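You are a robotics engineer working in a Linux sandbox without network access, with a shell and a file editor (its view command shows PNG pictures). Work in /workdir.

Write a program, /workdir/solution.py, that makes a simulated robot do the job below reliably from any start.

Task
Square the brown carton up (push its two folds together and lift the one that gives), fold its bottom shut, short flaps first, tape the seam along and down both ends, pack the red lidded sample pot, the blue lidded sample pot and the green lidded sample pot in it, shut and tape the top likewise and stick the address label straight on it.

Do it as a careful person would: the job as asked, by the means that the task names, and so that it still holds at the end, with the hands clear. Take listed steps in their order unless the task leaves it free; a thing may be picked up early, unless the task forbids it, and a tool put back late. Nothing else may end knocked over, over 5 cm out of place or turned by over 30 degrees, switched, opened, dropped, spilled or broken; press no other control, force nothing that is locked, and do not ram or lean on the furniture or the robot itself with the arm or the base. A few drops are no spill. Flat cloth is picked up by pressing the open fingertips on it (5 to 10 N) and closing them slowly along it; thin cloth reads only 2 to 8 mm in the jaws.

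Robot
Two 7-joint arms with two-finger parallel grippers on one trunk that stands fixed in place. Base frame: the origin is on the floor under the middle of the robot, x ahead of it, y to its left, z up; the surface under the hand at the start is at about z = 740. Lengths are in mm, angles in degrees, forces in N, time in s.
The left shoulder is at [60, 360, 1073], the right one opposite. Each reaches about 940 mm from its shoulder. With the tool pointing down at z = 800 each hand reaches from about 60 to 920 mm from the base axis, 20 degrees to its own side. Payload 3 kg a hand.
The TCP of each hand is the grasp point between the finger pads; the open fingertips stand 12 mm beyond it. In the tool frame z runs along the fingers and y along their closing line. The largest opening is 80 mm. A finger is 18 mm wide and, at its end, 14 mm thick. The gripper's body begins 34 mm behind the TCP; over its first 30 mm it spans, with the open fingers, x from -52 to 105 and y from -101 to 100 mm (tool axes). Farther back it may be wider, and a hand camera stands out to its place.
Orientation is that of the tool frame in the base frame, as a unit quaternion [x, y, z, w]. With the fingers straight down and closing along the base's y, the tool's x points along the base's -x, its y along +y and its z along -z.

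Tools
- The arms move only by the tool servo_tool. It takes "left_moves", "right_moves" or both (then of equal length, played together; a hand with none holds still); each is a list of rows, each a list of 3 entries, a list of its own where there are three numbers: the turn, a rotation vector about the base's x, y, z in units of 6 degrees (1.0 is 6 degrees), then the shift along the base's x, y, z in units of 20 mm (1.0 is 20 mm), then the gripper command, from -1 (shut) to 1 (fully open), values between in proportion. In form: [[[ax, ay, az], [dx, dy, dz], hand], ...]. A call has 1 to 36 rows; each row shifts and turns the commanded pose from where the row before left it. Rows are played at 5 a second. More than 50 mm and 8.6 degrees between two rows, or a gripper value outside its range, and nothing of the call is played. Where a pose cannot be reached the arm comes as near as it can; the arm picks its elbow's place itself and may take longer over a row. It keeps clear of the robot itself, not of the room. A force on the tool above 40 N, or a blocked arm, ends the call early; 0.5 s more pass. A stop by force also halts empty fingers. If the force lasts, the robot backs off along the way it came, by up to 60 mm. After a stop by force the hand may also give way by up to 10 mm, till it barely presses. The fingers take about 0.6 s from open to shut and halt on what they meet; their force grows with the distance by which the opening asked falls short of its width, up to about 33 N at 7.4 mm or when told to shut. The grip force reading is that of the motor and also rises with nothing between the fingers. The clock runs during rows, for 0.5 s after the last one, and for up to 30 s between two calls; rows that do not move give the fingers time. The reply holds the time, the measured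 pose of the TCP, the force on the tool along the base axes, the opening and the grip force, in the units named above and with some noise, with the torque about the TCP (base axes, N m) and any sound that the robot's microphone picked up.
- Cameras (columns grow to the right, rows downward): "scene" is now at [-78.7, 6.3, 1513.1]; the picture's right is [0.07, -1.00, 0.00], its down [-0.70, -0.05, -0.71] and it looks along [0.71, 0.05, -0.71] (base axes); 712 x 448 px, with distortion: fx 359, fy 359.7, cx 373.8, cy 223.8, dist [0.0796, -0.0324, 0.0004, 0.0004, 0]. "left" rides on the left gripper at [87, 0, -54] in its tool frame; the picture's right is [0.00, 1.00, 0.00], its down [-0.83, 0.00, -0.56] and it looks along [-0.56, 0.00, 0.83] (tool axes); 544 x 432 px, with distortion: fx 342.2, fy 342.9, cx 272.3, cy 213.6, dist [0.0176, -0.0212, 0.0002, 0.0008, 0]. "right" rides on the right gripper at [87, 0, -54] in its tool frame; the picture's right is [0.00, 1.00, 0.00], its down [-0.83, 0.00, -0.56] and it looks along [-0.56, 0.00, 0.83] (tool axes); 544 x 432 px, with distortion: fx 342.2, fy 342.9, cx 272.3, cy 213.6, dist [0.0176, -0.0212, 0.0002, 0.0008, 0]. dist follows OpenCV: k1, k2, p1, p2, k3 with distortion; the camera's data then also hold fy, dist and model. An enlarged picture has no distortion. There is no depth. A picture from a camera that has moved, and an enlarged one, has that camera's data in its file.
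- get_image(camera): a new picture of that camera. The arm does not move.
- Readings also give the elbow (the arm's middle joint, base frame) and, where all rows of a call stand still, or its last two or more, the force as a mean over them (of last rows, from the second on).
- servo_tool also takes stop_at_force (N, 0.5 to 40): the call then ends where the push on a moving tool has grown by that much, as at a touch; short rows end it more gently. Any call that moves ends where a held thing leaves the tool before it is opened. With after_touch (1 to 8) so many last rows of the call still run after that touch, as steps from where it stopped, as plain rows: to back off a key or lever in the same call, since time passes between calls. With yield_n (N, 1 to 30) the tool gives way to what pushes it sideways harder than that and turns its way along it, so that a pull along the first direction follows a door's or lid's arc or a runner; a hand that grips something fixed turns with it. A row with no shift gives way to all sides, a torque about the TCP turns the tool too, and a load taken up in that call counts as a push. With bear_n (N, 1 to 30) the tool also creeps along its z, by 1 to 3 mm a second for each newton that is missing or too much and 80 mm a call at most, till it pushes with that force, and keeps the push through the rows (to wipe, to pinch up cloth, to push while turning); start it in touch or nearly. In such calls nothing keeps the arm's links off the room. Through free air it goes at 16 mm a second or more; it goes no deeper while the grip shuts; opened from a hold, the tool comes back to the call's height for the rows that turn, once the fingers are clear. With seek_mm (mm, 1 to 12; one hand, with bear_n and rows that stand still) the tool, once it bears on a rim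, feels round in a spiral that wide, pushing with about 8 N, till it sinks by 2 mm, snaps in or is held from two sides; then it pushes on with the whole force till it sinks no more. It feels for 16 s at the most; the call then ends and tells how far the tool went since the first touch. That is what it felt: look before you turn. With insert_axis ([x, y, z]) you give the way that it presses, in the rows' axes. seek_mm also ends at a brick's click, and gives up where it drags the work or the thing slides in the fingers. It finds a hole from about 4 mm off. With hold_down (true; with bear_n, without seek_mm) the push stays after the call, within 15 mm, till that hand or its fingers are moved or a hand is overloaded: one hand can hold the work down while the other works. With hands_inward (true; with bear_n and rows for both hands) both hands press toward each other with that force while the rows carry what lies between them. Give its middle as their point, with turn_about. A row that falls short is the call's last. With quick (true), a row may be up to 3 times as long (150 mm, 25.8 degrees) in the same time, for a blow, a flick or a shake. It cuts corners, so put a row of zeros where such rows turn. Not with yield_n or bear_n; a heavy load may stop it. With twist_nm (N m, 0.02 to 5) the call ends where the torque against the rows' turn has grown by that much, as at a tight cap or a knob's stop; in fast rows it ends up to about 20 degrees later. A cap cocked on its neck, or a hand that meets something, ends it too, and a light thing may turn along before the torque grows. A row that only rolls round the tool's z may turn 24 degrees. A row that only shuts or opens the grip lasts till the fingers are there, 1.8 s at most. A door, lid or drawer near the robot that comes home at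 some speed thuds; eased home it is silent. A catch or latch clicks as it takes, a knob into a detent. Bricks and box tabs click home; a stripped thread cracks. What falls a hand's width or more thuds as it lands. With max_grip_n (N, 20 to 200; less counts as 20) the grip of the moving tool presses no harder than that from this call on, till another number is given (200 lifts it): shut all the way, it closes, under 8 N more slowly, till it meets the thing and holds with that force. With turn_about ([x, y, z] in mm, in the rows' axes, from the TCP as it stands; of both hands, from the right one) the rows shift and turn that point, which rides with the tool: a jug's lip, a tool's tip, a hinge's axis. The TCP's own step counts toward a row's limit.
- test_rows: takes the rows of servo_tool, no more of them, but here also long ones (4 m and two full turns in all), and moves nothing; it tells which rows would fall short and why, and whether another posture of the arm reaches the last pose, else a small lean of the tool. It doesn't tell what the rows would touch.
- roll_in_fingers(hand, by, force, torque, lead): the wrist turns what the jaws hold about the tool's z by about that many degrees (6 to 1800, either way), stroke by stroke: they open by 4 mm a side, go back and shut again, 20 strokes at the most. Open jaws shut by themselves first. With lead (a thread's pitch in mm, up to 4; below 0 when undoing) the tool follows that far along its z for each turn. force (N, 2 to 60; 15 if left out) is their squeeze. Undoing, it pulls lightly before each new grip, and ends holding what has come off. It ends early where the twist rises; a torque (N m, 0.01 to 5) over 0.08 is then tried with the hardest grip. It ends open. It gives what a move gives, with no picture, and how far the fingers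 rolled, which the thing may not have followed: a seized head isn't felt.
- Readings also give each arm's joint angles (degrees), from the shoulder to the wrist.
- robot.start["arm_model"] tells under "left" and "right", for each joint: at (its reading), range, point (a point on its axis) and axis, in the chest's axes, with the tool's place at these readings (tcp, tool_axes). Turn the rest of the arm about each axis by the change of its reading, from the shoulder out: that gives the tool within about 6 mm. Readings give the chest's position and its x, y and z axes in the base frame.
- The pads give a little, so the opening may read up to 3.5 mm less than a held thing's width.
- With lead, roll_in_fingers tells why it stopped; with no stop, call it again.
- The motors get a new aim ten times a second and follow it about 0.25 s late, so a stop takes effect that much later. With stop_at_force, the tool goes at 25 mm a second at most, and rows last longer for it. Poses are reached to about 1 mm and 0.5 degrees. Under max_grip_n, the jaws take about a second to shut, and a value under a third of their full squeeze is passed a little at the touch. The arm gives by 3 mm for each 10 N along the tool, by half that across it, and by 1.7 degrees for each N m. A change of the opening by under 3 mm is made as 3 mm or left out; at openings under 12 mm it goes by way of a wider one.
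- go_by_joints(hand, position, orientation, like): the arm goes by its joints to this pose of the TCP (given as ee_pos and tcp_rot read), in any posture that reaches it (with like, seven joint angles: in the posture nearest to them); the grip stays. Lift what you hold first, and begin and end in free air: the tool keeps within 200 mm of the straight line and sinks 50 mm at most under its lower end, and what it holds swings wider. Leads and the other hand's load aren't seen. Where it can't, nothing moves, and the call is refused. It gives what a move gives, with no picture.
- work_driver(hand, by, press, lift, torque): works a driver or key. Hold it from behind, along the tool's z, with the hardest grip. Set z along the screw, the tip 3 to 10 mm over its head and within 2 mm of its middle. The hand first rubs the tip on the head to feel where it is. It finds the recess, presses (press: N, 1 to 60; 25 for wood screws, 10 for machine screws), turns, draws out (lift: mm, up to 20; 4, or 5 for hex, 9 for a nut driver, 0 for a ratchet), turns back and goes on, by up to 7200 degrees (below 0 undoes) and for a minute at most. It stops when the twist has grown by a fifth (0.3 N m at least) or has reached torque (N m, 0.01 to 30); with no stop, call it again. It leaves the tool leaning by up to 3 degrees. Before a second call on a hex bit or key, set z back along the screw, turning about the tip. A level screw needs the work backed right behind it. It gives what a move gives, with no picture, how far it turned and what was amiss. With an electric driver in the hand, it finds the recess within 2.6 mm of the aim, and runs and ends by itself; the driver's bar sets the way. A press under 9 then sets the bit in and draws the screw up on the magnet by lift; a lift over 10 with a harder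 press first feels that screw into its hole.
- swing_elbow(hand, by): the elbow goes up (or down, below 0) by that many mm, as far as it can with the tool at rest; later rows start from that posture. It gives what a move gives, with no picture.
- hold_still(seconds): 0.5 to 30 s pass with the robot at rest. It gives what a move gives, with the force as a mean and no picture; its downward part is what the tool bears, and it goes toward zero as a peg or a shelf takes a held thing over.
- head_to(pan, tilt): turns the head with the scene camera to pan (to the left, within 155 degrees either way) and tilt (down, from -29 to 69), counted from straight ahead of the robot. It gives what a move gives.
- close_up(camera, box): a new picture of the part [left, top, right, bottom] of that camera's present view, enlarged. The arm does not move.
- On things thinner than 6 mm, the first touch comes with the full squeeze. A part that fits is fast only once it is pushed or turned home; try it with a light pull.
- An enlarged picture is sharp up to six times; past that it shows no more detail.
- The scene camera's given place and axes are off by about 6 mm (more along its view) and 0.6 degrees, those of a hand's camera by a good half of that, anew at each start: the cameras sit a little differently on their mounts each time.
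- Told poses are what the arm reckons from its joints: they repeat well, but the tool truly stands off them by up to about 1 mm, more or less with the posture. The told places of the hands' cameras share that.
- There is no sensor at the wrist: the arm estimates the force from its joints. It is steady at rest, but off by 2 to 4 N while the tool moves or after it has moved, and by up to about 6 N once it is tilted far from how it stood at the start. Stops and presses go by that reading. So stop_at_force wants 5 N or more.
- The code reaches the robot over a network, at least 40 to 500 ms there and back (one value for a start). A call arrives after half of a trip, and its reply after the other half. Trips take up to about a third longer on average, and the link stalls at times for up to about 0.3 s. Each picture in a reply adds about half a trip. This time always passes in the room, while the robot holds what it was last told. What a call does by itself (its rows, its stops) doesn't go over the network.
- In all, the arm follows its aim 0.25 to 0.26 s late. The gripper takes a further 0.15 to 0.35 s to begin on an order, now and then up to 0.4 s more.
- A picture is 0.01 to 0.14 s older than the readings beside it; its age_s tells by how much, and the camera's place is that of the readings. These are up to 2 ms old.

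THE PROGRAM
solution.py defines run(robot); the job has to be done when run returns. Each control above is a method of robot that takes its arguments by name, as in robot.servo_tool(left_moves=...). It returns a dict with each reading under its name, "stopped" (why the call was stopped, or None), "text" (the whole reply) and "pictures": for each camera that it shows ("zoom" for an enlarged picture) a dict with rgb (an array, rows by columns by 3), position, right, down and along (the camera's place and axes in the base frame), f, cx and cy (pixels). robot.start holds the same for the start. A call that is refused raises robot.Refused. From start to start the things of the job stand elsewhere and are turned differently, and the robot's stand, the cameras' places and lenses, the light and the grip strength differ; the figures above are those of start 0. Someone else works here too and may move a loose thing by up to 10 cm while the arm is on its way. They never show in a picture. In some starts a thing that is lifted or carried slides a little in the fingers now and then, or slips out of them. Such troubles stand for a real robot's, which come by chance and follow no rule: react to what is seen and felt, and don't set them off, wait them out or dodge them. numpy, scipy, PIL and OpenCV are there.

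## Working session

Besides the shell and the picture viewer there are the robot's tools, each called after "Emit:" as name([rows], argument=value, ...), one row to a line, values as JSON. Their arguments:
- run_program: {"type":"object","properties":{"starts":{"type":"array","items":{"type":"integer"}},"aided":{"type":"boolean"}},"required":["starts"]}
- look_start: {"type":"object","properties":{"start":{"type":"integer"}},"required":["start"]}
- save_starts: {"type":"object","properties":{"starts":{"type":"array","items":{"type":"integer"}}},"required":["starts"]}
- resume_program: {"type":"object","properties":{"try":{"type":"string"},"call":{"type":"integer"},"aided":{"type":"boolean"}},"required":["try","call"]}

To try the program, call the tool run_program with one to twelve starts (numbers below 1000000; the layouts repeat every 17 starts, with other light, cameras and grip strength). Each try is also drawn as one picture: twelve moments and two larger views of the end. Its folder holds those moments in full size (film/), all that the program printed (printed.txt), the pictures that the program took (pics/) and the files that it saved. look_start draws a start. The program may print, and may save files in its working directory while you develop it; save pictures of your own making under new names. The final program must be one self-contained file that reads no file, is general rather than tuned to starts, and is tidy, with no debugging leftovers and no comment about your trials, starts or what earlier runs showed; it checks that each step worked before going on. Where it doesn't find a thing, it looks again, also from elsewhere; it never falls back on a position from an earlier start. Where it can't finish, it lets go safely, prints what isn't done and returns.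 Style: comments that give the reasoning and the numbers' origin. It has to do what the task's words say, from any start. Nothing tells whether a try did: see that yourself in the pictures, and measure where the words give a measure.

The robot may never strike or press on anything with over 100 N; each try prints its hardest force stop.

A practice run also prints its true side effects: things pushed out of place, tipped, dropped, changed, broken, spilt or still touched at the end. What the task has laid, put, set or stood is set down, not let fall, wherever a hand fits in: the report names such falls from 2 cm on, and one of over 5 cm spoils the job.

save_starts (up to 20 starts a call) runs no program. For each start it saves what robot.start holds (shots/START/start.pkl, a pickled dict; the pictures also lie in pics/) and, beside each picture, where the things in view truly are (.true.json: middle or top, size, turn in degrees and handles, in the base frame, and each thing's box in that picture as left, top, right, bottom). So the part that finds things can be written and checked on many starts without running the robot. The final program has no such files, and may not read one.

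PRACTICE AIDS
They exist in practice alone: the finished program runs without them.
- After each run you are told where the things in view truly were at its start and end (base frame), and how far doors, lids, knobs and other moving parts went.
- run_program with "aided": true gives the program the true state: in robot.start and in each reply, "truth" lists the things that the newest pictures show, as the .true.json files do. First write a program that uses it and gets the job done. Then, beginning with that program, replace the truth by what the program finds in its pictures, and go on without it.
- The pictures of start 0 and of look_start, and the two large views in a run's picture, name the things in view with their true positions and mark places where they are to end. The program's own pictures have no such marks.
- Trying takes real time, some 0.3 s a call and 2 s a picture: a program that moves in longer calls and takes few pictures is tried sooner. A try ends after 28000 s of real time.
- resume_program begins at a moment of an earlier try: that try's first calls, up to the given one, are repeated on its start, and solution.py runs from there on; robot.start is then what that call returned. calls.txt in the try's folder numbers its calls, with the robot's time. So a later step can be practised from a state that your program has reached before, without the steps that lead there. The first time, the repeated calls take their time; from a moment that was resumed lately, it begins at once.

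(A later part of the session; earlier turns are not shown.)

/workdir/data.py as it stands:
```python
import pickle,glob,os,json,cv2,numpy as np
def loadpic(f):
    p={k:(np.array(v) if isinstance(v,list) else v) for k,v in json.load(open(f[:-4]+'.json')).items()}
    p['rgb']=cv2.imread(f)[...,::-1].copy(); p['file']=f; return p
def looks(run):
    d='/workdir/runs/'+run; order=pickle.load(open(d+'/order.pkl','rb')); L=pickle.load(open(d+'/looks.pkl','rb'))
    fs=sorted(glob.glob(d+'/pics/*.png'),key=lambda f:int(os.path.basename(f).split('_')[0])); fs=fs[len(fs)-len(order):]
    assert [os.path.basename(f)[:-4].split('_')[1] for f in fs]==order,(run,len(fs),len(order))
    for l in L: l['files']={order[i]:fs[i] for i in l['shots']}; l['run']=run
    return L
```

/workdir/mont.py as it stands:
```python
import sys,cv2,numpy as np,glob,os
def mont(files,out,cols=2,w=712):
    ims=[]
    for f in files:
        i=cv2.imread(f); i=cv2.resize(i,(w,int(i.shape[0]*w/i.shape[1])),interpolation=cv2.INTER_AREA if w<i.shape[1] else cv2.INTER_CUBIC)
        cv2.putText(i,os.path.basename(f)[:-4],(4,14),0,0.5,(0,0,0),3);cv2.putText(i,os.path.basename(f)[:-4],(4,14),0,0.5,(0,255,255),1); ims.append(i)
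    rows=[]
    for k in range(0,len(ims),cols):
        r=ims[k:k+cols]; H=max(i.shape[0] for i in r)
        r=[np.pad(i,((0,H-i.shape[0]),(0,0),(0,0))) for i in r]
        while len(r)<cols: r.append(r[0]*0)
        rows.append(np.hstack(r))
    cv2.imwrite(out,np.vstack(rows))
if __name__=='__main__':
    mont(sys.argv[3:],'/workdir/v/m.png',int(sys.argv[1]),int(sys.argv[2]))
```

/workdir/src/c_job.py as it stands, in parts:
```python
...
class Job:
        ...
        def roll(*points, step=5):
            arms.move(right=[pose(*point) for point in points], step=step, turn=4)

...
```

```bash
cd /workdir && sed -n 421,900p src/c_job.py
```

```text
        if self.carton.rests_on == 'end':
            carton = self.carton
            self.expected = Carton(station.x, station.y, station.yaw, 'bottom')
            self.tumble((carton.x, carton.y, end_z, carton.yaw),
                        (station.x, station.y, CREASE_Z['bottom'] - LONG_CREASE, station.yaw), half, (-30, 35), -55, 925)
            self.look(self.expected)
        require(self.carton.rests_on == 'bottom', 'the carton did not turn over')

    # ---- flaps

    def fold_bottom_ends(self):
        """Folds both short flaps in and on into the empty carton, so far that they spring back to level.
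        The carton stands crosswise: each hand pushes with its inner finger."""
        arms, frame = self.arms, self.top_frame()
        crease = SHORT_CREASE - LONG_CREASE

        def pose(side, inward, z):
            return frame.tips((-8, side * (HALF_L - inward), crease + z), DOWN, 80)

        arms.both(pose, [(-110, 140), (-75, 45)])
        arms.both(pose, [(41 * sind(a) - 55, 41 * cosd(a) + 1) for a in steps(0, 88, 8)])
        arms.both(pose, [(-14, -22), (-24, -41), (-38, -42)], step=5)
        arms.both(pose, [(-24, -41), (-14, -22), (-16, 10), (-25, 95)], step=12)
        arms.both(pose, [(-70, 150)])
        carton = self.look(replace(self.carton, far=SHUT, near=SHUT), flaps=('far', 'near'))
        require(min(carton.far, carton.near) > 70, 'a short flap stayed up')
        self.carton = replace(carton, far=SHUT, near=SHUT)

    @staticmethod
    def end_pose(frame, side, length, z, gap, lean):
        """The left hand at the far end or the right one at the near end, its inner pad at that length."""
        return frame.tips((side * (length + gap / 2), 0, z), leaning(side, lean, -side * Y), gap)

    def splay(self):
        """Bends all four top flaps far outward, so that they stay out of the gripper's way. Opposite flaps
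        are pushed together, which keeps the light carton in its place."""
        arms, frame = self.arms, self.top_frame()
        crease = SHORT_CREASE - LONG_CREASE

        def long(side, angle, off=0.0, up=0.0):
            y = HALF_W + 52 * sind(angle) - CARD / 2 * cosd(angle)
            z = 52 * cosd(angle) + CARD / 2 * sind(angle)
            corner = np.interp(angle, [125, 155], [-FINGER, FINGER])
            return frame.tips((0, side * (y + off), z + up), leaning(side, 50, -side * Y), 50, x=corner)

        def short(side, length, z):
            return self.end_pose(frame, side, length, z + FINGER * sind(20), 44, 20)

        self.expected = replace(self.carton, far=-54.0, near=-54.0, left=-64.0, right=-64.0)
        arms.both(long, [(0, 60, 110), (0, 20, 70), (0, -18, 30)])
        arms.both(long, [(0, -20, 0)], step=10)
        arms.both(long, steps(0, 126, 6))
        arms.both(long, list(steps(120, 40, 10)) + [(30, 30, 50)])
        arms.both(short, [(93, 150), (93, 85)])
        arms.both(short, [(93, 36)], step=12)
        arms.both(short, [(HALF_L + 38 * sind(a) - CARD / 2 * cosd(a), crease + 38 * cosd(a) + CARD / 2 * sind(a))
                          for a in steps(0, 90, 9)])
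        arms.both(short, [(139, -16)], step=5)
        arms.both(short, [(139, 0), (130, 35), (115, 130)], step=15)
        self.park()
        carton = self.look(self.expected, flaps=FLAPS)
        require(max(getattr(carton, name) for name in FLAPS) < -40, 'a top flap stayed up')

    def fold_top_ends(self):
        """Brings the short flaps up by their rims and folds them in, as deep as the pots allow."""
        arms, frame = self.arms, self.top_frame()
        crease, start = SHORT_CREASE - LONG_CREASE, min(self.carton.far, self.carton.near, 0)

        def pose(side, length, z, lean=12):
            # The jaws open as the flap folds, which keeps the two grippers' bodies apart.
            gap = np.clip(2 * (102 - length), 0, 80)
            return self.end_pose(frame, side, length + THICK, z + FINGER * sind(lean), gap, lean)

        def rim(side, angle, off=0.0, up=0.0):
            return pose(side, HALF_L - FLAP * sind(angle) + 3 + off, crease + FLAP * cosd(angle) - 15 + up,
                        np.interp(angle, [-50, 0], [28, 15]))

        self.expected = replace(self.carton, far=69.0, near=69.0)
        arms.move(**{hand: shifted(rim(side, start, -20, 130), side * 130 * Y) for hand, side in SIDE.items()})
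        arms.both(rim, [(start, -10, 90), (start, 8, 35)])
        arms.both(rim, [(start, 8)], step=15)
        arms.both(rim, steps(start, 0, 5))
        arms.both(pose, [(HALF_L - 40 * sind(a), crease + np.interp(a, [0, 45], [54, 40]) * cosd(a) + 1)
                         for a in steps(0, 88, 6)])
        arms.both(pose, [(62, crease - 27)], step=5)
        arms.both(pose, [(62, 10), (62, 110)], step=12)
        self.park()
        carton = self.look(self.expected, flaps=('far', 'near'))
        require(min(carton.far, carton.near) > 50, 'a short flap stayed up')

    def long_flap(self, side, angle, along, off=0.0, up=0.0):
        """The pose that holds a long flap at an angle. A flap that leans out is pushed by its rim. From
        upright on, the fingertips roll on one spot of its face, since sliding would drag the carton."""
        lean = np.interp(angle, [-25, 20, 70], [0, 40, 50])
        on_rim = np.interp(angle, [-20, 0], [1, 0])
        corner = np.interp(angle + lean, [85, 95], [-FINGER, FINGER])
        reach = np.interp(angle, [-20, 0, 20], [FLAP, 56, 51 - corner])
        y = HALF_W - reach * sind(angle) + CARD / 2 * cosd(angle)
        z = reach * cosd(angle) + CARD / 2 * sind(angle) - 15 * on_rim
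        return self.top_frame().tips((along, side * (y + off), z + up), leaning(side, lean, side * Y), 36, x=corner)

    def shut_together(self):
        """Folds both long flaps at once near the far end, where a short flap lies under the fingers."""
        arms, start = self.arms, min(self.carton.left, self.carton.right)

        def pose(side, angle, off=0.0, up=0.0):
            return self.long_flap(side, angle, 62, off, up)

        arms.both(pose, [(start, 70, 130), (start, 30, 30)])
        arms.both(pose, [(start, 15 * cosd(start), 15 * sind(start))], step=15)
        arms.both(pose, steps(start, SHUT, 5))
        arms.move(right=pose(-1, SHUT, 0, -5), left=pose(1, SHUT), step=5)
        return 62

    def shut_in_turn(self):
        """The short top flaps spring half open: the right hand keeps both down till the left flap covers them."""
        arms, frame, left = self.arms, self.top_frame(), self.carton.left

        def keep(z, y=-48):
            return frame.tips((0, y, z + SHORT_CREASE - LONG_CREASE + CARD / 2), leaning(-1, 12, -Y), 80, x=FINGER)

        def flap(side, angle, off=0.0, up=0.0):
            return self.long_flap(side, angle, -30 if side > 0 else 62, off, up)

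        arms.move(left=flap(1, left, 50, 190), right=keep(200, -130))
        arms.move(left=flap(1, left, 10, 40), right=keep(60))
        arms.move(left=flap(1, left, 10), right=keep(-4), step=6)
        arms.move(left=[flap(1, a) for a in steps(left, SHUT, 5)] + [flap(1, SHUT, 0, -6)])
        arms.move(right=[keep(30, -58), keep(120, -110)], step=20)
        carton = self.look(replace(self.carton, far=SHUT, near=SHUT, left=SHUT), ['right'], ['right'])
        arms.move(right=[flap(-1, carton.right, 30, 150), flap(-1, carton.right, 10, 50)])
        arms.move(right=flap(-1, carton.right, 10), step=15)
        arms.move(right=[flap(-1, a) for a in steps(carton.right, SHUT, 5)] + [flap(-1, SHUT, 0, -5)])
        return -30

    def hold_seam(self, along):
        """The left hand leaves its flap and takes over both at the near end, which frees the right hand."""
        arms = self.arms

        def pose(y, z, gap):
            return self.top_frame().tips((-70, y, z + CARD / 2), rot(Y, -30) @ DOWN, gap, x=FINGER)

        arms.move(left=[self.long_flap(1, a, along) for a in (70, 50, 30)] + [self.long_flap(1, 20, along, 40, 70)])
        self.look(replace(self.carton, **{**ALL_SHUT, 'left': 40.0}), ['left'], ['left'])
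        arms.move(left=[shifted(pose(150, 190, 80), 30 * X), pose(35, 110, 80)])
        arms.move(left=pose(35, 58, 80), step=20)
        arms.move(left=[pose(5, 38, 80), pose(0, 22, 60), pose(0, 5, 50), pose(0, -8, 50)], step=6)
        arms.move(right=self.long_flap(-1, SHUT, 62, 40, 60), step=15)
        arms.nudge('right', vec(-30, -80, 80))
        carton = self.look(replace(self.carton, **ALL_SHUT), ['right'], ['left', 'right'])
        require(min(carton.left, carton.right) > 70, 'a long flap stayed open')

    def hold_side(self):
        """The left hand moves out of the gun's way, onto the left flap beside the tape."""
        arms, frame, start = self.arms, self.top_frame(), self.arms.aim['left']

        def pose(off, z):
            return frame.tips((0, 52 + off, z + CARD / 2), leaning(1, 45, Y), 80, x=FINGER)

        arms.move(left=shifted(start, 40 * Z), step=10)
        arms.move(left=[shifted(start, vec(0, 160, 80)), pose(70, 50), pose(0, 12)])
        arms.move(left=pose(0, -8), step=6)

    # ---- tape

    def seal(self):
        self.hold_seam(self.shut_in_turn() if self.carton.right < -20 else self.shut_together())
        self.tape()
        carton = self.look(replace(self.carton, **ALL_SHUT), flaps=('left', 'right'))
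        require(min(carton.left, carton.right) > 70, 'the tape does not hold the flaps')
        self.carton = replace(carton, **ALL_SHUT)

    def tape(self):
        """Rolls the tape up the far wall, along the seam and down the near wall, where tipping the gun cuts it."""
        arms, frame = self.arms, self.top_frame()

        def grip_of(gun):
            rest = gun.frame(gun.foot + HANDLE_HEIGHT - 2)
            return Pose(rest.point(GUN_GRIP, 0, 0), rest.R @ DOWN, 44)

        def pose(x, z, lean):
            """The roller's axle at x and z from the middle of the seam, the handle leaning toward the robot."""
            gun = frame.R @ rot(-Y, lean) @ np.column_stack([-Z, X, -Y])
            return held.correct(Pose(frame.point(x, 0, z + CARD / 2) - gun @ ROLLER, gun @ DOWN))

        def roll(*points, step=5):
            arms.move(right=[pose(*point) for point in points], step=step, turn=4)

        def return_gun():
            # The left hand holds on till the gun is down, in case the tape still joins it to the carton.
            x, y, z = arms.aim['right'].p
            arms.move(right=[Pose(vec(x, y, max(z, aside.p[2]))), Pose(vec(min(x, 620), y - 130, aside.p[2]))])
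            self.put_back(held.correct(grip), 250)
            arms.nudge('left', vec(0, 20, 40), step=15)
            self.park()

        hold = arms.aim['left']
        self.park('right')
        grip = self.pick('tape gun', grip_of, 21.8, 170)
        held = Held(0, 0, 0, self.loose['tape gun'], grip)
        aside = shifted(pose(115, 40, -10), -130 * Y)
        self.release = return_gun
        self.snap('gun lifted')
        arms.move(right=[Pose(vec(650, grip.p[1] + 60, aside.p[2])), aside])
        self.snap('gun aside')
        # Upright beside the carton, it shows the scene camera whether it has slid in the fingers.
        seen = self.eyes.in_hand(replace(held, hand=aside), self.eyes.take((), aside.p, 260))
        require(seen, 'the tape gun sits badly in the hand')
        held = seen
        arms.move(left=hold, right=pose(115, 40, -10))
        arms.nudge('left', -np.clip((16 - arms.force('left')[2]) / 2.1, 0, 4) * Z)
        require(arms.force('left')[2] > 10, 'the left hand does not hold the carton against the pull of the tape')
        arms.sounds.clear()
        # The roller touches a wall with its axle at 116 and the top at 12.5. Across the gun, wrist and jaws
        # give by about 1.5 mm a newton, along it by 0.5, so these figures press the tape on with 7 to 10 N.
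        # It runs 55 mm down each wall, and is heard coming off the roll once it has taken.
        for x in (106, 102, 98):
            roll((126, 10, -15), (126, -46, -15), step=20)
            roll((x, -46, -15), step=4)
            roll((x, -8, -15))
            if 'rip' in arms.sounds:
                break
        require('rip' in arms.sounds, 'the tape does not take on the far wall')
        # The roller runs ahead of the hand, so it digs in behind the edge unless it is lifted well over it.
        # Caught there, it pries the jaws open.
        for z in (18, 25, 32):
            roll((x + 2, 2, -15), (111, z - 4, -15), (108, z, -15), (96, z - 2, -15), (90, 9, -15), (75, 9, -15))
            if arms.gap('right') < 24:
                break
        require(arms.gap('right') < 24, 'the tape gun is caught at the far edge')
        roll((30, 9, -10))
        self.snap('gun mid')
        self.hold_side()
        roll((-50, 9, 0), (-90, 9, 0), (-100, 10, 0))
        roll((-112, 13, 0), (-122, 6, 20), (-124, -10, 50))
        roll((-113, -12, 52))
        roll((-110, -30, 52))
        roll((-109, -48, 52))
        roll((-112, -48, 44), (-115, -48, 36), (-117, -48, 28), (-119, -48, 20))
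        roll((-135, -45, 25), (-150, -10, 20), (-140, 50, 0), step=10)
        self.snap('gun end')
        self.release = None
        return_gun()
        require({'rip', 'snap'} <= set(arms.sounds), 'no tape was heard to come off the roll and be cut')

    def snap(self, kind):
        pass

    # ---- pots

    def pack(self):
        self.park()
        for colour in POT_SLOTS:
            if f'{colour} pot' in self.loose:
                self.pack_pot(colour)
        self.park('right')
        carton = self.look(self.carton)
        views = self.eyes.take(SIDE)
        for colour in POT_SLOTS:
            pot = Pot(carton.x, carton.y, colour=colour, foot=CARTON_FLOOR)
            require(self.eyes.find([pot], views, 90, fixed=carton.solids()), f'the {colour} pot is not in the carton')

    def pack_pot(self, colour):
        """Takes a pot by its lid with leaning fingers and lowers it in tilted, till its foot is 7 mm over the
        floor: the gripper is too wide to go deeper into the carton."""
        arms, frame, name = self.arms, self.top_frame(), f'{colour} pot'
        x, y, heading, tilt, lean = POT_SLOTS[colour]
        height, drop, carry = POT_HEIGHT + TIP - 10.5, 7, 980        # the tips reach 10.5 mm down the lid
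        R = leaning(1, lean, -Y)

        def grip_of(pot):
            """Turned as little as lets the open fingers down beside the pot without touching other things."""
            at = pot.frame(pot.foot + height).origin
            tips = np.array(list(product((-13, 0, 13), (-47, -30, 30, 47), [TIP])))
            turns = sorted(range(-75, 76, 15), key=abs)
            blocked = [hidden(at + tips @ (rot(Z, turn) @ R).T, at + 9999 * Z, self.others(pot)).sum() for turn in turns]
            return Pose(at, rot(Z, turns[np.argmin(blocked)]) @ R, 58)

        arms.move(right=Pose(vec(*grip_of(self.loose[name]).p[:2], carry + 20), R))
        grip = self.pick(name, grip_of, 47, carry - BOARD_TOP - height)
        self.release = lambda: (arms.move(right=Pose(vec(*arms.aim['right'].p[:2], carry))), self.put_back(grip, 190))
        tilted = rot(Z, heading) @ rot(Y, tilt)
        foot = vec(x, y, drop + POT_RADIUS * abs(sind(tilt)))
        foot += rot(Z, heading) @ X * np.sign(tilt) * POT_RADIUS * (1 - cosd(tilt))
        at = frame.point(*(foot + tilted @ Z * height)) + (CARTON_FLOOR - frame.origin[2]) * Z
        arms.move(right=[Pose(vec(*at[:2], carry), frame.R @ rot(Z, heading) @ R), Pose(R=frame.R @ tilted @ R)])
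        self.snap('pot held')
        arms.move(right=Pose(at + 25 * Z), step=20)
        arms.move(right=Pose(at), step=5)
        self.release = None
        arms.move(right=Pose(gap=60))
        del self.loose[name]
        arms.move(right=Pose(vec(*at[:2], carry + 10)), step=20)

    # ---- label

    def stick_label(self):
        """Pinches the label's free end, peels it up and lays it along the top, far end first. It is dabbed
        down, since wiping would drag the carton."""
        arms, top = self.arms, self.top_frame()
        across = 30

        def pinch(frame, x, y, z, pitch, gap):
            return frame.tips((x - LABEL_LENGTH / 2 + 13, y, z), rot(Y, pitch - 90) @ down(Y), gap)

        def poses(feeder):
            frame = feeder.frame(FEEDER_TOP)
            return [view_pose(frame.origin, feeder.yaw, 12, 300), view_pose(frame.origin, feeder.yaw, 12, 190),
                    [pinch(frame, -60, 0, 130, 55, 50), pinch(frame, -45, 0, 25, 32, 50)]]

        def lay(x, z, gap=0):
            return held.correct(pinch(top, x, across, z, 45, gap))

        def dab(x, y, z):
            return top.tips((x, y, z + CARD / 2), rot(Z, 40) @ leaning(-1, 30, -Y), 0, x=FINGER)

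        self.park()
        self.feeder = self.approach('left', self.feeder, poses)
        feeder = self.feeder.frame(FEEDER_TOP)
        arms.move(left=[pinch(feeder, -25, 0, 11, 32, 50), pinch(feeder, 0, 0, 11, 32, 50)], step=10)
        arms.move(left=Pose(gap=0))
        arms.move(left=pinch(feeder, 4, 0, 35, 32, 0), step=5)
        arms.move(left=pinch(feeder, 10, 0, 130, 32, 0), step=15)
        # In the fingers it points along them and droops by about 7 degrees.
        held = Held(0, 0, 0, self.feeder.label(), pinch(feeder, 0, 0, 0, -7, 0))
        arms.move(left=lay(8, 120), right=view_pose(top.point(-10, across, 80), 150, 35, 260), step=25)
        held = self.eyes.in_hand(replace(held, hand=arms.aim['left']), self.eyes.take(['right']))
        require(held, 'the label is not in the hand')
        arms.move(left=lay(8, 70), right=dab(80, -110, 120), step=15)
        arms.move(left=[lay(8, 36), lay(4, 25), lay(1, 19)], step=5)
        arms.move(right=dab(38, 12, 25), step=25)
        arms.move(right=dab(38, 12, -4), step=5)
        arms.move(left=[lay(0, 20, 10)] * 3 + [lay(-16, 22, 10), lay(-30, 30, 10)], step=4)
        arms.move(left=lay(-60, 90, 10), step=20)
        self.park('left')
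        arms.move(right=dab(38, 12, 12), step=8)
        arms.move(right=[dab(x, across, z) for x in (38, 12, -12, -38) for z in (12, -4, -4, -4, 12)], step=6)
        arms.move(right=dab(0, -60, 100))
        carton = self.look(self.carton)
        guess = Label(carton.x, carton.y, carton.yaw, CREASE_Z['bottom'] + CARD / 2)
        label = self.eyes.find([guess], self.eyes.take(SIDE), 60, 30)
        require(label, 'the label is not on the carton')
        print(f'The label lies {abs(label.yaw - carton.yaw):.0f} degrees off the line of the carton.')

    def push_back(self):
        """The carton's near end juts over the table's edge; two fingers on its top slide it back."""
        arms, top, by = self.arms, self.top_frame(), FINAL_X - self.carton.x

        def pose(x, z):
            return shifted(top.tips((0, 0, z + CARD / 2), DOWN, 80), x * X)

        self.park('left')
        arms.move(right=[pose(0, 100), pose(0, 15)])
        arms.move(right=[pose(0, -3), pose(by, -3), pose(by, 15)], step=6)
        self.park()
        require(self.look(replace(self.carton, x=FINAL_X)).x > FINAL_X - 20, 'the carton did not slide')
        self.park()


def run(robot):
    job = Job(robot)
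    plan = job.plan()
    for index, (_, step) in enumerate(plan):
        try:
            job.attempt(step)
        except (Failed, robot.Refused) as trouble:
            print(f'Stopped, as {trouble}. Not done: {"; ".join(name for name, _ in plan[index:])}.')
            return
    print('Done.')
```

```bash
cd /workdir && cat src/dev.py && cat tails.py && cat lg && ls runs | tail -30
```

```text
# ======================= development harness =======================
import pickle, os, json, traceback, copy, dataclasses
np.set_printoptions(precision=1, suppress=True, linewidth=200)
CFG = json.load(open('/workdir/cfg.json'))
import builtins, warnings
warnings.simplefilter('ignore'); SAID = {}
def print(*a, **k):
    with open('log.txt', 'a') as f: builtins.print(*a, file=f)
    SAID[str(a[0])] = SAID.get(str(a[0]), 0) + 1
    if CFG.get('quiet') and SAID[str(a[0])] > 3: return
    if not CFG.get('quiet') or str(a[0]).startswith(('FAILED', 'Not ', 'Done', 'Trying', 'Stopped', 'The label', '!')): builtins.print(*a)
ORDER = []
class Proxy:
    def __init__(s, robot, n):
        s.r, s.n, s.start, s.T, s.shots, s.Refused = robot, n, robot.start, {}, [], robot.Refused; s.last = robot.start
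    def __getattr__(s, name):
        if name.startswith('__'): raise AttributeError(name)
        f = getattr(s.r, name)
        def call(**k):
            n = int(CFG.get('trace', 0)); keys = [a for a in k if a.endswith('_moves')]
            if not n or name != 'servo_tool': return call1(**k)
            line = [x.lineno for x in traceback.extract_stack() if x.name not in ('move', 'both', 'call', 'nudge', 'roll')][-1]
            if not CFG.get('l0', 0) <= line <= CFG.get('l1', 1e9): return call1(**k)
            for i in range(0, len(k[keys[0]]), n):
                r = call1(**{a: (v[i:i + n] if a in keys else v) for a, v in k.items()})
                ang = ''
                if CFG.get('pics'):
                    s.T = {}; s.close_up(camera='scene', box=[280, 130, 520, 280])
                    ang = ' '.join('%s=%.0f' % (''.join(w[0] for w in a.split()), x['now']) for a, x in sorted(s.T.items()) if 'now' in x and (abs(x['now']) > 2.5) and a != 'back wall') + ' ' + str([s.T.get('brown carton', {}).get(a) for a in ('centre', 'yaw', 'tilt')])
                print('    @%d.%d' % (line, i + n), *['%s%s F%s' % (h[0], np.round(r[h + '_ee_pos']).astype(int), np.round(r[h + '_force']).astype(int)) for h in SIDE], r['right_finger_gap'], ang)
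                if r['stopped'] or 'short by' in r['text']: break
            return r
        def call1(**k):
            r = f(**k); s.n += 1
            where = [(x.name, x.lineno) for x in traceback.extract_stack() if x.name not in ('move', 'both', 'call', 'call1', 'nudge', 'roll')][-1]
            if r.get('stopped') and not k.get('stop_at_force') == 6: print('! STOP', s.n, where, r['stopped'][:110])
            if 'short by' in r['text']: print('! SHORT', s.n, where, [l[-120:] for l in r['text'].split('\n') if 'short by' in l], r['left_joint angles'], r['right_joint angles'])
            if name == 'go_by_joints': print('   joints', k['hand'], s.last[k['hand'] + '_joint angles'], '->', r[k['hand'] + '_joint angles'], 'off', np.array(r[k['hand'] + '_ee_pos']) - k['position'], '%.1fs' % (r['time'] - s.last['time']), r['text'][:150].replace('\n', '|') if CFG.get('joints') else '')
            for l in r['text'].split('\n'):
                if l.startswith('heard:') and set(l[6:].replace(',', ' ').split()) - {'rip'}: print('!   heard' if 'thud' in l or 'crack' in l else '   heard', s.n, where, l[6:])
            if 'left_force' in r:
                s.last = r
                for h in SIDE:
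                    j = r[h + '_joint angles']
                    if max(abs(j[0]), abs(j[2]), abs(j[4])) > 155 or abs(j[1]) > 93 or j[5] < -25 or not -200 < j[6] < 114: print('   near limit', where, h, j)
            if r.get('truth'):
                t = r['truth']; t = t['things'] if isinstance(t, dict) else t
                s.T.update({x['name'].replace('brown carton ', ''): x for x in t})
            for cam in r.get('pictures') or {}: s.shots.append(len(ORDER)); ORDER.append(cam); pickle.dump(ORDER, open('order.pkl', 'wb'))
            if 'left_force' in r:
                for h in SIDE: s.fmax[h] = max(s.fmax[h], np.linalg.norm(r[h + '_force']))
                if CFG.get('forces') and name == 'servo_tool' and CFG.get('l0', 0) <= where[1] <= CFG.get('l1', 1e9) and max(np.linalg.norm(r[h + '_force']) for h in SIDE) > CFG['forces']: print('    F', where, r['left_force'], r['right_force'], r['right_finger_gap'], np.round(r['right_ee_pos']), [l for l in r['text'].split('\n') if l.startswith('heard')])
            return r
        return call
def true_carton(T, guess):
    c = T['brown carton']
    if guess.rests_on == 'side':
        w = T.get('left wall') or T.get('right wall')
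        yaw = c['yaw']
        if 'left wall' in T and 'right wall' in T:
            d = vec(*T['right wall']['centre']) - T['left wall']['centre']; yaw = np.degrees(np.arctan2(d[1], d[0]))
        return Carton(c['centre'][0], c['centre'][1], yaw, 'side', w['now'] if w else 180 - T['back wall']['now'])
    def pairs(a, b):
        out = [(vec(*T[a + ' %s flap' % e]['pivot']), vec(*T[b + ' %s flap' % e]['pivot'])) for e in ('top', 'bottom') if a + ' %s flap' % e in T and b + ' %s flap' % e in T]
        wa = 'brown carton' if a == 'front' else a + ' wall'
        if wa in T and b + ' wall' in T: out.append((vec(*T[wa]['centre']), vec(*T[b + ' wall']['centre'])))
        return np.array(out).reshape(-1, 2, 3)
    L, W = pairs('left', 'right'), pairs('front', 'back')
    if guess.rests_on == 'end':
        m = (vec(*c['centre']) + T['back wall']['centre']) / 2 if 'back wall' in T else (vec(*T['left wall']['centre']) + T['right wall']['centre']) / 2
        ax = [T[k]['axis'] for k in T if k.startswith(('left ', 'right ')) and 'flap' in k][0]
        return Carton(m[0], m[1], nearest(np.degrees(np.arctan2(ax[1], ax[0])) - 90, 0, 180), 'end', **ALL_SHUT)
    m = np.concatenate([L, W]).mean((0, 1))
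    ang = lambda d: np.degrees(np.arctan2(d[1], d[0]))
    yaw = nearest(ang((L[:, 1] - L[:, 0]).mean(0)), guess.yaw, 180) if len(L) else guess.yaw
    shear = nearest(ang((W[:, 1] - W[:, 0]).mean(0)) - yaw, 90, 180) if len(W) else guess.shear
    fl = [getattr(guess, n) for n in FLAPS]; R = rot(Z, yaw)
    for k, t in T.items():
        if 'flap' in k and t['pivot'][2] > 830:
            d = R.T @ (vec(*t['pivot']) - m)
            fl[(0 if d[0] > 0 else 1) if abs(d[0]) > abs(d[1]) else (2 if d[1] > 0 else 3)] = t['now']
    return Carton(m[0], m[1], yaw, guess.rests_on, shear, *fl)
def true_of(t, T):
    try:
        if isinstance(t, Carton): return true_carton(T, t)
        if isinstance(t, Gun): g = T['red tape gun']; return Gun(*g['handles'][0][:2], g['yaw'])
        if isinstance(t, Pot): return replace(t, x=T[t.colour + ' lidded sample pot']['centre'][0], y=T[t.colour + ' lidded sample pot']['centre'][1])
        if isinstance(t, (Label, Feeder)): l = T['address label']; return replace(t, x=l['centre'][0], y=l['centre'][1], yaw=nearest(l['yaw'] + 90, t.yaw, 180))
    except Exception: return None
def show(t):
    if t is None: return 'None'
    names = ('x', 'y', 'yaw') + ((('shear',) + (FLAPS if t.rests_on in CREASE_Z else ())) if isinstance(t, Carton) else ())
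    s = '%s %s' % (getattr(t, 'rests_on', getattr(t, 'name', 'held')), np.array([getattr(t, n) for n in names]))
    u = true_of(t, JOB[0].arms.robot.T)
    if u:
        e = np.array([getattr(t, n) - getattr(u, n) for n in names]); s += ' err %s' % e
        if abs(e[:4]).max() > 4 or abs(e).max() > 12: s += ' <<<'
    return ' '.join(s.split())
GUN = [0]; LOOKS = []; STAGE = ['']; JOB = [None]
def wrap(cls, name):
    def deco(f):
        old = getattr(cls, name); setattr(cls, name, lambda s, *a, **k: f(old, s, *a, **k))
    return deco
def caller(): return [x.name for x in traceback.extract_stack() if x.name not in ('<lambda>', '_', 'caller', 'take')][-3:]
@wrap(Eyes, 'take')
def _(old, s, *a, **k):
    r = s.arms.robot; r.shots = []; who = caller()
    if not (who[-1] in ('look', 'survey') and LOOKS and LOOKS[-1]['n'] >= r.n - 1 and LOOKS[-1]['who'] == who): r.T = {}
    v = old(s, *a, **k)
    LOOKS.append(dict(kind=k.pop('kind', who[-1]), who=who, n=r.n, stage=STAGE[0], read={k: v for k, v in s.arms.read.items() if k not in ('pictures', 'truth', 'arm_model')}, shots=r.shots, T=copy.deepcopy(r.T), mounts=s.mounts.copy(), known=s.known.copy(), carton=JOB[0].carton and JOB[0].carton.__dict__, expected=JOB[0].expected and JOB[0].expected.__dict__))
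    pickle.dump(LOOKS, open('looks.pkl', 'wb')); return v
@wrap(Eyes, 'refine')
def _(old, s, *a, **k):
    o = old(s, *a, **k); s.shares = o[1]; s.seen = o[0]; return o
@wrap(Eyes, 'find')
def _(old, s, guesses, views, reach=36, turn=12, fixed=()):
    o = old(s, guesses, views, reach, turn, fixed); t = s.seen[0]
    if not o or not isinstance(t, Carton): print('   find' if o else '! not found', caller()[-1], show(t), 'q %.2f best %.2f' % (s.shares[0], max(fitness(t.solids(), [v], 3, fixed)[0, 0] for v in views)))
    return o
@wrap(Eyes, 'still_there')
def _(old, s, *a, **k):
    o = old(s, *a, **k); print('   still' if o else '! gone', show(s.seen[0]), 'q %.2f d %.1f' % (s.shares[0], s.seen[0].apart(a[0]))); return o
@wrap(Eyes, 'in_hand')
def _(old, s, *a, **k):
    o = old(s, *a, **k)
    if o and isinstance(o.thing, Gun): o = replace(o, x=o.x + CFG.get('gunx', 0))
    print('   in hand' if o else '! not in hand', show(s.seen[0]), 'q %.2f' % s.shares[0]); return o
@wrap(Job, 'look')
def _(old, s, *a, **k):
    o = old(s, *a, **k); t = show(o); print('!  look' if '<<<' in t else '   look', caller()[-1], t, 'q %.2f' % s.eyes.shares[0]); return o
def snap(job, kind):
    a = job.arms; job.eyes.take(['right']); LOOKS[-1]['kind'] = kind
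    T = a.robot.T; R, p = a.attitude('right'), a.place('right')
    if kind.startswith('gun') and 'red tape gun' in T:
        g = T['red tape gun']; h, c = R.T @ (vec(*g['handles'][0]) - p), R.T @ (vec(*g['centre']) - p); d = h - c; yaw = -np.degrees(np.arctan2(d[2], d[0])); t = h - rot(Y, yaw) @ vec(58, 0, -2); v = vec(t[0], t[2], yaw)
        ch = abs(v - GUN[0]).max() if kind != 'gun lifted' else abs(v).max() - 1; GUN[0] = v
        print('!   slid' if ch > 2.2 or abs(h[1]) > 3 else '   ', kind, v, 'y %.0f' % h[1], a.gap('right'), 'FL', a.force('left'), T.get('brown carton', {}).get('centre'))
    if kind.startswith('pot'):
        for n, t in T.items():
            if 'pot' in n and t['centre'][2] > 880: v = R.T @ (vec(*t['centre']) - p); print('!   slid' if abs(v - (-6.5, 0, 22)).max() > 4 else '   ', kind, v, t.get('tilt'), a.gap('right'))
Job.snap = snap
def pack_(x):
    if dataclasses.is_dataclass(x): return ('thing', type(x).__name__, x.__dict__)
    return {k: pack_(v) for k, v in x.items()} if isinstance(x, dict) else x
def unpack_(x):
    if isinstance(x, tuple) and x and isinstance(x[0], str) and x[0] == 'thing': return globals()[x[1]](**x[2])
    return {k: unpack_(v) for k, v in x.items()} if isinstance(x, dict) else x
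def run(robot):
    st = pickle.load(open(CFG['state'], 'rb')) if CFG.get('state') else None
    p = Proxy(robot, st['n'] if st else 0); p.fmax = {h: 0 for h in SIDE}
    if st and 'left_ee_pos' not in p.start: p.start = st['read']
    job = JOB[0] = Job(p)
    if st:
        job.arms.aim = {h: Pose(*v) for h, v in st['aim'].items()}
        job.__dict__.update(unpack_(st['job'])); job.eyes.mounts[:], job.eyes.known = st['eyes']
    for i, (name, step) in enumerate(job.plan()):
        if st and i < st['i']: continue
        if i >= CFG.get('stop', 99): return
        if i:
            d = pack_({k: v for k, v in job.__dict__.items() if k not in ('arms', 'eyes', 'release')})
            pickle.dump(dict(i=i, n=p.n, job=d, aim={h: tuple(v) for h, v in job.arms.aim.items()}, read={k: v for k, v in job.arms.read.items() if k not in ('pictures', 'truth')},
                             eyes=(job.eyes.mounts, job.eyes.known)), open('state%02d.pkl' % i, 'wb'))
        STAGE[0] = name; p.fmax = {h: 0 for h in SIDE}
        print('%d %s [call %d t%.0f]' % (i, name, p.n, job.arms.read.get('time', 0)))
        try: job.attempt(step, int(CFG.get('tries', 3)))
        except Exception as e:
            print('FAILED', i, traceback.format_exc(limit=-3)[-900:] if not isinstance(e, Failed) else (e, [f.lineno for f in traceback.extract_tb(e.__traceback__)][1:]))
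            p.get_image(camera='scene'); p.close_up(camera='scene', box=[280, 110, 520, 290]); return
        print('   fmax %.0f %.0f' % tuple(p.fmax.values()), job.arms.sounds or ''); job.arms.sounds.clear()
    print('Done.')
from data import *
from mont import mont
import sys
fs=[]
for r in sys.argv[1:]:
  L=looks(r)
  S=[l for l in L if l['who'][-2:]==['seal','look'] and 'zoom' in l['files']]+[l for l in L if l['who'][-2:]==['turn_over','look'] and 'zoom' in l['files']][1:2]
  for l in sorted(S,key=lambda l:l['n']):
    im=cv2.imread(l['files']['zoom']); h,w=im.shape[:2]
    im=np.uint8(255*(im[int(h*.12):,int(w*.3):int(w*.7)]/255.)**0.55)
    f='v/%s_%d.png'%(r.replace('_start','s'),l['n']); cv2.imwrite(f,im); fs.append(f)
mont(fs,'v/m.png',min(len(fs),12),min(200,1800//min(len(fs),12)))
#!/bin/bash
# lg run_start from_stage [n lines]
awk -v s="$2" '$1==s && $0 !~ /^ / {p=1} p' /workdir/runs/$1/log.txt | grep -v "   park" | sed 's/ tilt 90//; s/  */ /g' | cut -c1-${4:-200} | head -${3:-12}
057_start2
057_start4
057_start5
057_start7
057_start8
057_start9
058_start8
059_start8
060_start7
061_start1
061_start7
062_start7
063_start2
063_start4
063_start8
063_start9
064_start8
065_start7
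066_start7
067_start7
068_start0
068_start10
068_start11
068_start12
068_start13
068_start3
068_start5
068_start6
069_start10
070_start10
```

```bash
cd /workdir && python3 - <<'P'
s=open('src/c_job.py').read()
s=s.replace("""        roll((-112, -48, 44), (-115, -48, 36), (-117, -48, 28), (-119, -48, 20))
        roll((-135, -45, 25), (-150, -10, 20), (-140, 50, 0), step=10)
""","""        roll((-130, -50, 35), (-150, -10, 20), (-140, 50, 0), step=10)
""")
open('src/c_job.py','w').write(s)
P
grep -n "def tape" src/c_job.py; ./mk forces=1 stop=6 from 68:10 5; grep -n "roll((-50, 9, 0)\|def tape\|self.snap('gun end')" solution.py; cat runs/070_start10/log.txt | cut -c1-220 | tail -30
```

```text
593:    def tape(self):
resume 068_start10 call 88
1320:    def tape(self):
1381:        roll((-50, 9, 0), (-90, 9, 0), (-100, 10, 0))
1387:        self.snap('gun end')
    @1384.2 l[607  55 938] F[-5  0 16] r[ 375   15 1036] F[-3  0 -5] 22.4 
    @1384.3 l[607  55 938] F[-5  0 16] r[ 376   14 1032] F[-6  0 -5] 22.7 
    @1384.4 l[607  55 938] F[-5  0 16] r[ 377   14 1027] F[-4  0 -6] 22.7 
    @1385.1 l[607  55 938] F[-5  0 15] r[ 377   14 1023] F[-4  0 -6] 22.7 
    @1385.2 l[607  55 938] F[-5  0 15] r[ 378   15 1018] F[-3 -1 -6] 22.7 
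    @1385.3 l[607  55 938] F[-5  0 16] r[ 378   14 1014] F[-3  0 -6] 22.7 
    @1385.4 l[607  55 938] F[-4  0 15] r[ 378   14 1009] F[-4 -2 -6] 22.7 
    @1386.1 l[607  55 938] F[-5  0 16] r[ 381   14 1012] F[-3 -2 -8] 22.7 
    @1386.2 l[607  55 938] F[-5  0 16] r[ 385   14 1016] F[-2  0 -8] 22.7 
    @1386.3 l[607  55 938] F[-5  0 16] r[ 388   14 1018] F[-2 -1 -7] 22.7 
    @1386.4 l[607  55 938] F[-5  1 16] r[ 392   13 1022] F[ 0  0 -7] 22.7 
    @1386.5 l[607  55 938] F[-5  0 16] r[ 395   13 1024] F[-1  0 -8] 22.7 
    @1386.6 l[607  55 938] F[-6  1 16] r[ 399   13 1026] F[ 0 -2 -6] 22.7 
    @1386.7 l[607  55 938] F[-5  0 16] r[ 403   13 1029] F[-2 -2 -7] 22.7 
    @1386.8 l[607  55 938] F[-5  0 16] r[ 406   13 1031] F[-1  0 -8] 22.7 
    @1386.9 l[607  55 938] F[-5  0 16] r[ 410   13 1034] F[-3 -1 -6] 22.7 
    @1386.10 l[607  55 938] F[-5  0 16] r[ 414   13 1036] F[-2 -1 -6] 22.7 
    @1386.11 l[607  55 938] F[-5  0 16] r[ 418   13 1038] F[ 0 -1 -6] 22.7 
    @1386.12 l[607  55 938] F[-4  0 16] r[ 422   12 1040] F[-3 -2 -6] 22.7 
    @1386.13 l[607  55 938] F[-5  0 16] r[ 426   12 1042] F[-4 -1 -4] 22.7 
    @1386.14 l[607  55 938] F[-4  0 15] r[ 430   13 1044] F[-5  0 -3] 22.7 
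    @1386.15 l[607  55 938] F[-4  0 15] r[ 433   13 1046] F[-7 -1 -2] 22.7 
    @1386.16 l[607  55 938] F[-4  0 15] r[ 437   13 1048] F[-8  0  0] 22.7 
    @1386.17 l[607  55 938] F[-3  0 15] r[ 441   13 1050] F[-9  0  2] 23.0 
    @1386.18 l[607  55 938] F[-3  0 15] r[ 446   13 1051] F[-11   1   2] 23.0 
    @1386.19 l[608  55 938] F[-3  0 14] r[ 450   14 1053] F[-10  -1   5] 23.4 
    @1386.20 l[608  55 938] F[-2  0 14] r[ 454   13 1054] F[-10   0   6] 23.4 
   heard 169 ('return_gun', 1339)  snap
   look seal flaps [605.3 1.5 -1.9 86.9 90. 90. 90. 90. ] q 0.36
   fmax 18 12 ['rip', 'rip', 'rip', 'rip', 'rip', 'rip', 'rip', 'rip', 'rip', 'snap']
```

```bash
cd /workdir && ./mk forces=1 l0=1381 l1=1387 stop=6 from 68:10 5; cat runs/069_start10/log.txt | cut -c1-220 | tail -22
```

```text
resume 068_start10 call 88
   look hold_seam flaps [605.8 4.9 -4.9 87.4 90. 90. 42.4 90. ] err [ 0.3 0.3 -0.2 -0.5 -0.5 -0.7 -0. -0.3] q 0.43
   look hold_seam flaps [604.8 1.2 -2.4 87.3 90. 90. 90. 90. ] err [-0.2 -0.3 0.1 -0.4 -0.4 -0.7 -0.3 -0.3] q 0.50
   joints right [33.1, -10.0, -28.7, 127.2, -5.1, 61.3, 7.7] -> [1.9, -8.3, 1.5, 126.7, 0.2, 61.6, 3.0] off [-0.8 -0.4  0.2] 1.7s 
   find approach tape gun [ 605.1 -354.4 -2.7] err [ 0.1 0.6 -0.7] q 0.84 best 0.74
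   still tape gun [ 606.9 -354.6 -2.5] err [ 1.9 0.4 -0.5] q 0.81 d 1.9
    gun lifted [-0.1 -0.1  0.2] y 0 22.1 FL [-4.6 -0.8 15.4] [599.0, -70.0, 866.0]
    gun aside [ 0.3 -0.6  0.5] y 0 21.8 FL [-5.6 -0.1 16.5] [599.0, -70.0, 866.0]
   in hand held [-0.3 -1. 0.7] q 0.53
    @1374.3 l[538   9 938] F[-5  0 16] r[ 790   -4 1085] F[ 3 -2 -7] 
    @1374.6 l[538   9 938] F[-5  0 16] r[ 792   -3 1097] F[ 1  0 -8] 
    @1374.9 l[538   9 938] F[-4  0 15] r[ 781   -3 1099] F[ 1 -1 -8] 
    @1374.12 l[538   9 938] F[-4  0 15] r[ 772   -3 1097] F[ 2 -1  4] 
    @1374.15 l[538   9 938] F[-4  0 15] r[ 756   -2 1096] F[ 2 -1  4] 
    @1378.3 l[538   9 938] F[-4  0 15] r[ 742   -1 1098] F[3 1 2] 
    @1378.6 l[538   9 938] F[-4  0 15] r[ 727   -1 1099] F[ 1 -1  4] 
    @1378.9 l[538   9 938] F[-4  0 15] r[ 712    0 1101] F[2 0 5] 
    @1378.12 l[538   9 938] F[-3  0 14] r[ 698    1 1102] F[3 0 5] 
    gun mid [-1.2 -0.4  0.3] y 2 22.1 FL [-3.4 -0.1 14.5] [599.0, -70.0, 866.0]
    gun end [-2.3 -0.1  0.3] y 0 21.8 FL [-2.8  1.3 15.5] [599.0, -70.0, 866.0]
   heard 149 ('return_gun', 1339)  snap
   look seal flaps [605.6 1.4 -2.5 87. 90. 90. 90. 90. ] err [ 0.1 -0.7 0.2 -0.5 -0.4 -0.7 -0.3 -0.3] q 0.36
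   fmax 17 9 ['rip', 'rip', 'rip', 'rip', 'rip', 'rip', 'rip', 'rip', 'rip', 'snap']
```

Emit:
resume_program(try="068_start10", call=88, aided=true)

```text
start 10: the program ran to its end; ended at 294 s after 64 calls; force stops 0; side effects: none; picture: runs/071_start10/film.png
truly, at the start (base frame, mm): brown carton middle [675.0, 57.0, 742.0], turned -92.0 degrees; red lidded sample pot middle [587.0, -212.0, 770.0], turned -92.0 degrees; brown carton inside top [626.0, 59.0, 813.0], turned -92.0 degrees; blue lidded sample pot middle [667.0, -215.0, 770.0], turned -92.0 degrees; green lidded sample pot middle [746.0, -218.0, 770.0], turned -92.0 degrees; address label middle [757.0, 294.0, 823.0], turned -97.0 degrees; brown carton left bottom flap middle [589.0, 90.0, 748.0], turned to 0.0 degrees (shut 90.0, open 0.0); brown carton front bottom flap middle [584.0, 60.0, 742.0], turned to 0.0 degrees (shut 90.0, open 0.0); brown carton left wall middle [676.0, 87.0, 748.0], turned to 2.0 degrees (shut 90.0, open 0.0); brown carton right bottom flap middle [583.0, -110.0, 744.0], turned to -0.0 degrees (shut 90.0, open 0.0); brown carton back bottom flap middle [580.0, -80.0, 751.0], turned to 0.0 degrees (shut 90.0, open 0.0); red tape gun middle [700.0, -341.0, 777.0], turned -2.0 degrees; brown carton left top flap middle [764.0, 85.0, 748.0], turned to 0.0 degrees (shut 90.0, open 0.0); sample board middle [708.0, -302.0, 744.0], turned -92.0 degrees; brown carton right wall middle [671.0, -113.0, 744.0], turned to 2.0 degrees (shut 90.0, open 0.0); brown carton back wall middle [672.0, -83.0, 751.0], turned to 178.0 degrees (shut 90.0, open 0.0)
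truly, at the end (base frame, mm): brown carton middle [599.0, -69.0, 866.0], turned -2.0 degrees; red lidded sample pot middle [587.0, -212.0, 770.0], turned -93.0 degrees; brown carton inside top [602.0, 3.0, 916.0], turned -2.0 degrees; blue lidded sample pot middle [667.0, -215.0, 770.0], turned -93.0 degrees; green lidded sample pot middle [746.0, -219.0, 770.0], turned -93.0 degrees; address label middle [757.0, 294.0, 823.0], turned -97.0 degrees; brown carton front bottom flap middle [600.0, -33.0, 922.0], turned to 90.3 degrees (shut 90.0, open 0.0); brown carton back bottom flap middle [610.0, 39.0, 922.0], turned to 90.3 degrees (shut 90.0, open 0.0); brown carton left bottom flap middle [539.0, 4.0, 918.0], turned to 90.7 degrees (shut 90.0, open 0.0); brown carton back wall middle [611.0, 74.0, 866.0], turned to 92.8 degrees (shut 90.0, open 0.0); brown carton right bottom flap middle [671.0, 2.0, 918.0], turned to 90.4 degrees (shut 90.0, open 0.0); brown carton left wall middle [503.0, 7.0, 866.0], turned to 87.2 degrees (shut 90.0, open 0.0); brown carton right wall middle [707.0, -1.0, 866.0], turned to 87.2 degrees (shut 90.0, open 0.0); brown carton front top flap middle [599.0, -68.0, 775.0], turned to 0.6 degrees (shut 90.0, open 0.0); brown carton left top flap middle [503.0, 7.0, 779.0], turned to 0.0 degrees (shut 90.0, open 0.0); brown carton back top flap middle [611.0, 73.0, 775.0], turned to 1.8 degrees (shut 90.0, open 0.0)
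truly, parts that move: brown carton left bottom flap turns from 90 (shut) to 0 (open) degrees: 0 at the start, 0 to 90.8 on the way, 90.7 at the end; brown carton front bottom flap turns from 90 (shut) to 0 (open) degrees: 0 at the start, -0.3 to 90.4 on the way, 90.3 at the end; brown carton left wall turns from 90 (shut) to 0 (open) degrees: 2 at the start, 2 to 87.2 on the way, 87.2 at the end; brown carton right bottom flap turns from 90 (shut) to 0 (open) degrees: -0 at the start, -0 to 90.5 on the way, 90.4 at the end; brown carton back bottom flap turns from 90 (shut) to 0 (open) degrees: 0 at the start, 0 to 90.4 on the way, 90.3 at the end; brown carton left top flap turns from 90 (shut) to 0 (open) degrees: 0 at the start, 0 to 0 on the way, 0 at the end; brown carton right wall turns from 90 (shut) to 0 (open) degrees: 2 at the start, 2 to 87.2 on the way, 87.2 at the end; brown carton back wall turns from 90 (shut) to 0 (open) degrees: 178 at the start, 92.7 to 178 on the way, 92.8 at the end
5 shut and tape the bottom [call 88 t170]
   look hold_seam flaps [605. 5.2 -4.8 87. 90. 90. 42.3 90. ] err [-0.2 -0.3 -0. -0.6 -0.5 -0.7 -0.1 -0.3] q 0.43
   look hold_seam flaps [604. 2.7 -2.1 87.3 90. 90. 90. 90. ] err [-0.2 -0.8 0.5 -0.3 -0.4 -0.7 -0.3 -0.3] q 0.52
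   joints right [33.5, -9.9, -29.0, 127.0, -5.1, 61.5, 7.9] -> [1.9, -8.4, 1.6, 127.0, 0.0, 61.1, 3.2] off [ 0.2 -0.2  0. ] 1.7s 
   find approach tape gun [ 605.2 -354.7 -2.7] err [ 0.2 0.3 -0.7] q 0.84 best 0.74
   still tape gun [ 607. -354.6 -2.5] err [ 2. 0.4 -0.5] q 0.83 d 1.9
    gun lifted [-0.1 -0.3  0.1] y -0 22.1 FL [-3.2  0.  14. ] [598.0, -68.0, 866.0]
    gun aside [-0.2 -0.7  0.4] y -1 21.8 FL [-2.5 -0.6 13. ] [598.0, -68.0, 866.0]
   in hand held [ 0.3 -0.5 0.6] q 0.51
    gun mid [ 0.1 -0.   0.3] y 0 22.1 FL [-3.3  0.1 15.6] [598.0, -68.0, 866.0]
    F ('tape', 1381) [-5.4, 0.5, 15.4] [0.1, -1.3, -0.8] 22.1 [ 538.    8. 1111.] ['heard: rip, rip, rip, rip']
    F ('tape', 1382) [-4.6, 0.5, 15.1] [-0.3, -0.7, -6.0] 21.8 [ 380.   14. 1060.] []
    F ('tape', 1382) [-4.8, 0.3, 15.2] [-0.1, -0.4, -6.0] 21.8 [ 368.   14. 1052.] []
    F ('tape', 1383) [-4.5, -0.3, 15.2] [-5.8, -0.3, -5.1] 22.1 [ 373.   14. 1046.] []
    F ('tape', 1384) [-3.9, 0.0, 15.1] [-3.1, -0.5, -5.2] 22.4 [ 375.   15. 1028.] []
    F ('tape', 1385) [-4.4, 0.2, 15.7] [-4.0, 0.1, -6.3] 22.4 [ 377.   15. 1010.] []
    F ('tape', 1386) [-4.4, 0.8, 15.1] [-0.8, -0.6, -7.1] 21.8 [ 498.    9. 1150.] []
    gun end [-0.6 -0.7  0.2] y -0 21.8 FL [-4.4  0.8 15.1] [599.0, -69.0, 866.0]
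   heard 142 ('return_gun', 1339)  snap
   look seal flaps [605. 2.3 -2.3 86.9 90. 90. 90. 90. ] err [ 0. -0.3 0.1 -0.7 -0.4 -0.7 -0.3 -0.3] q 0.36
   fmax 18 8 ['rip', 'rip', 'rip', 'rip', 'rip', 'rip', 'rip', 'rip', 'snap']
```

```bash
cd /workdir && ls runs/071_start10 runs/071_start10/pics runs/071_start10/film | head -80; cat mont.py; grep -n "roll((" runs/068_start0/*.py 2>/dev/null | head; ls runs/068_start0
```

```text
runs/071_start10:
calls.txt
film
film.png
log.txt
looks.pkl
order.pkl
pics
printed.txt
solution.py
state05.pkl

runs/071_start10/film:
00_170s.png
01_179s.png
02_184s.png
03_196s.png
04_211s.png
05_223s.png
06_223s.png
07_236s.png
08_249s.png
09_264s.png
10_280s.png
11_294s.png

runs/071_start10/pics:
110_zoom.json
110_zoom.png
118_left.json
118_left.png
119_scene.json
119_scene.png
120_zoom.json
120_zoom.png
122_left.json
122_left.png
130_right.json
130_right.png
131_zoom.json
131_zoom.png
133_right.json
133_right.png
138_right.json
138_right.png
140_right.json
140_right.png
145_right.json
145_right.png
147_right.json
147_right.png
148_zoom.json
148_zoom.png
157_right.json
157_right.png
170_right.json
170_right.png
180_left.json
180_left.png
181_right.json
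181_right.png
182_zoom.json
182_zoom.png
import sys,cv2,numpy as np,glob,os
def mont(files,out,cols=2,w=712):
    ims=[]
    for f in files:
        i=cv2.imread(f); i=cv2.resize(i,(w,int(i.shape[0]*w/i.shape[1])),interpolation=cv2.INTER_AREA if w<i.shape[1] else cv2.INTER_CUBIC)
        cv2.putText(i,os.path.basename(f)[:-4],(4,14),0,0.5,(0,0,0),3);cv2.putText(i,os.path.basename(f)[:-4],(4,14),0,0.5,(0,255,255),1); ims.append(i)
    rows=[]
    for k in range(0,len(ims),cols):
        r=ims[k:k+cols]; H=max(i.shape[0] for i in r)
        r=[np.pad(i,((0,H-i.shape[0]),(0,0),(0,0))) for i in r]
        while len(r)<cols: r.append(r[0]*0)
        rows.append(np.hstack(r))
    cv2.imwrite(out,np.vstack(rows))
if __name__=='__main__':
    mont(sys.argv[3:],'/workdir/v/m.png',int(sys.argv[1]),int(sys.argv[2]))
451:                yield np.roll((a, b, c), axis), np.eye(3)[axis]
457:                    yield np.roll((a, b, c), axis), X
1364:            roll((126, 10, -15), (126, -55, -15), step=20)
1365:            roll((x, -55, -15), step=4)
1366:            roll((x, -8, -15))
1370:        roll((x + 1, 2, -15), (x, 7, -15), (x - 4, 10, -15), (93, 9.5, -15), (85, 8.5, -15), (30, 8.5, -10))
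1373:        roll((-50, 8.5, 0), (-90, 8.5, 0), (-100, 9.5, 0))
1374:        roll((-112, 13, 0), (-122, 6, 20), (-124, -10, 50))
1375:        roll((-111, -12, 52))
1376:        roll((-108, -30, 52))
calls.txt
film
film.png
log.txt
looks.pkl
order.pkl
pics
printed.txt
solution.py
state01.pkl
state02.pkl
state03.pkl
state04.pkl
state05.pkl
state06.pkl
state07.pkl
state08.pkl
state09.pkl
state10.pkl
state11.pkl
state12.pkl
```

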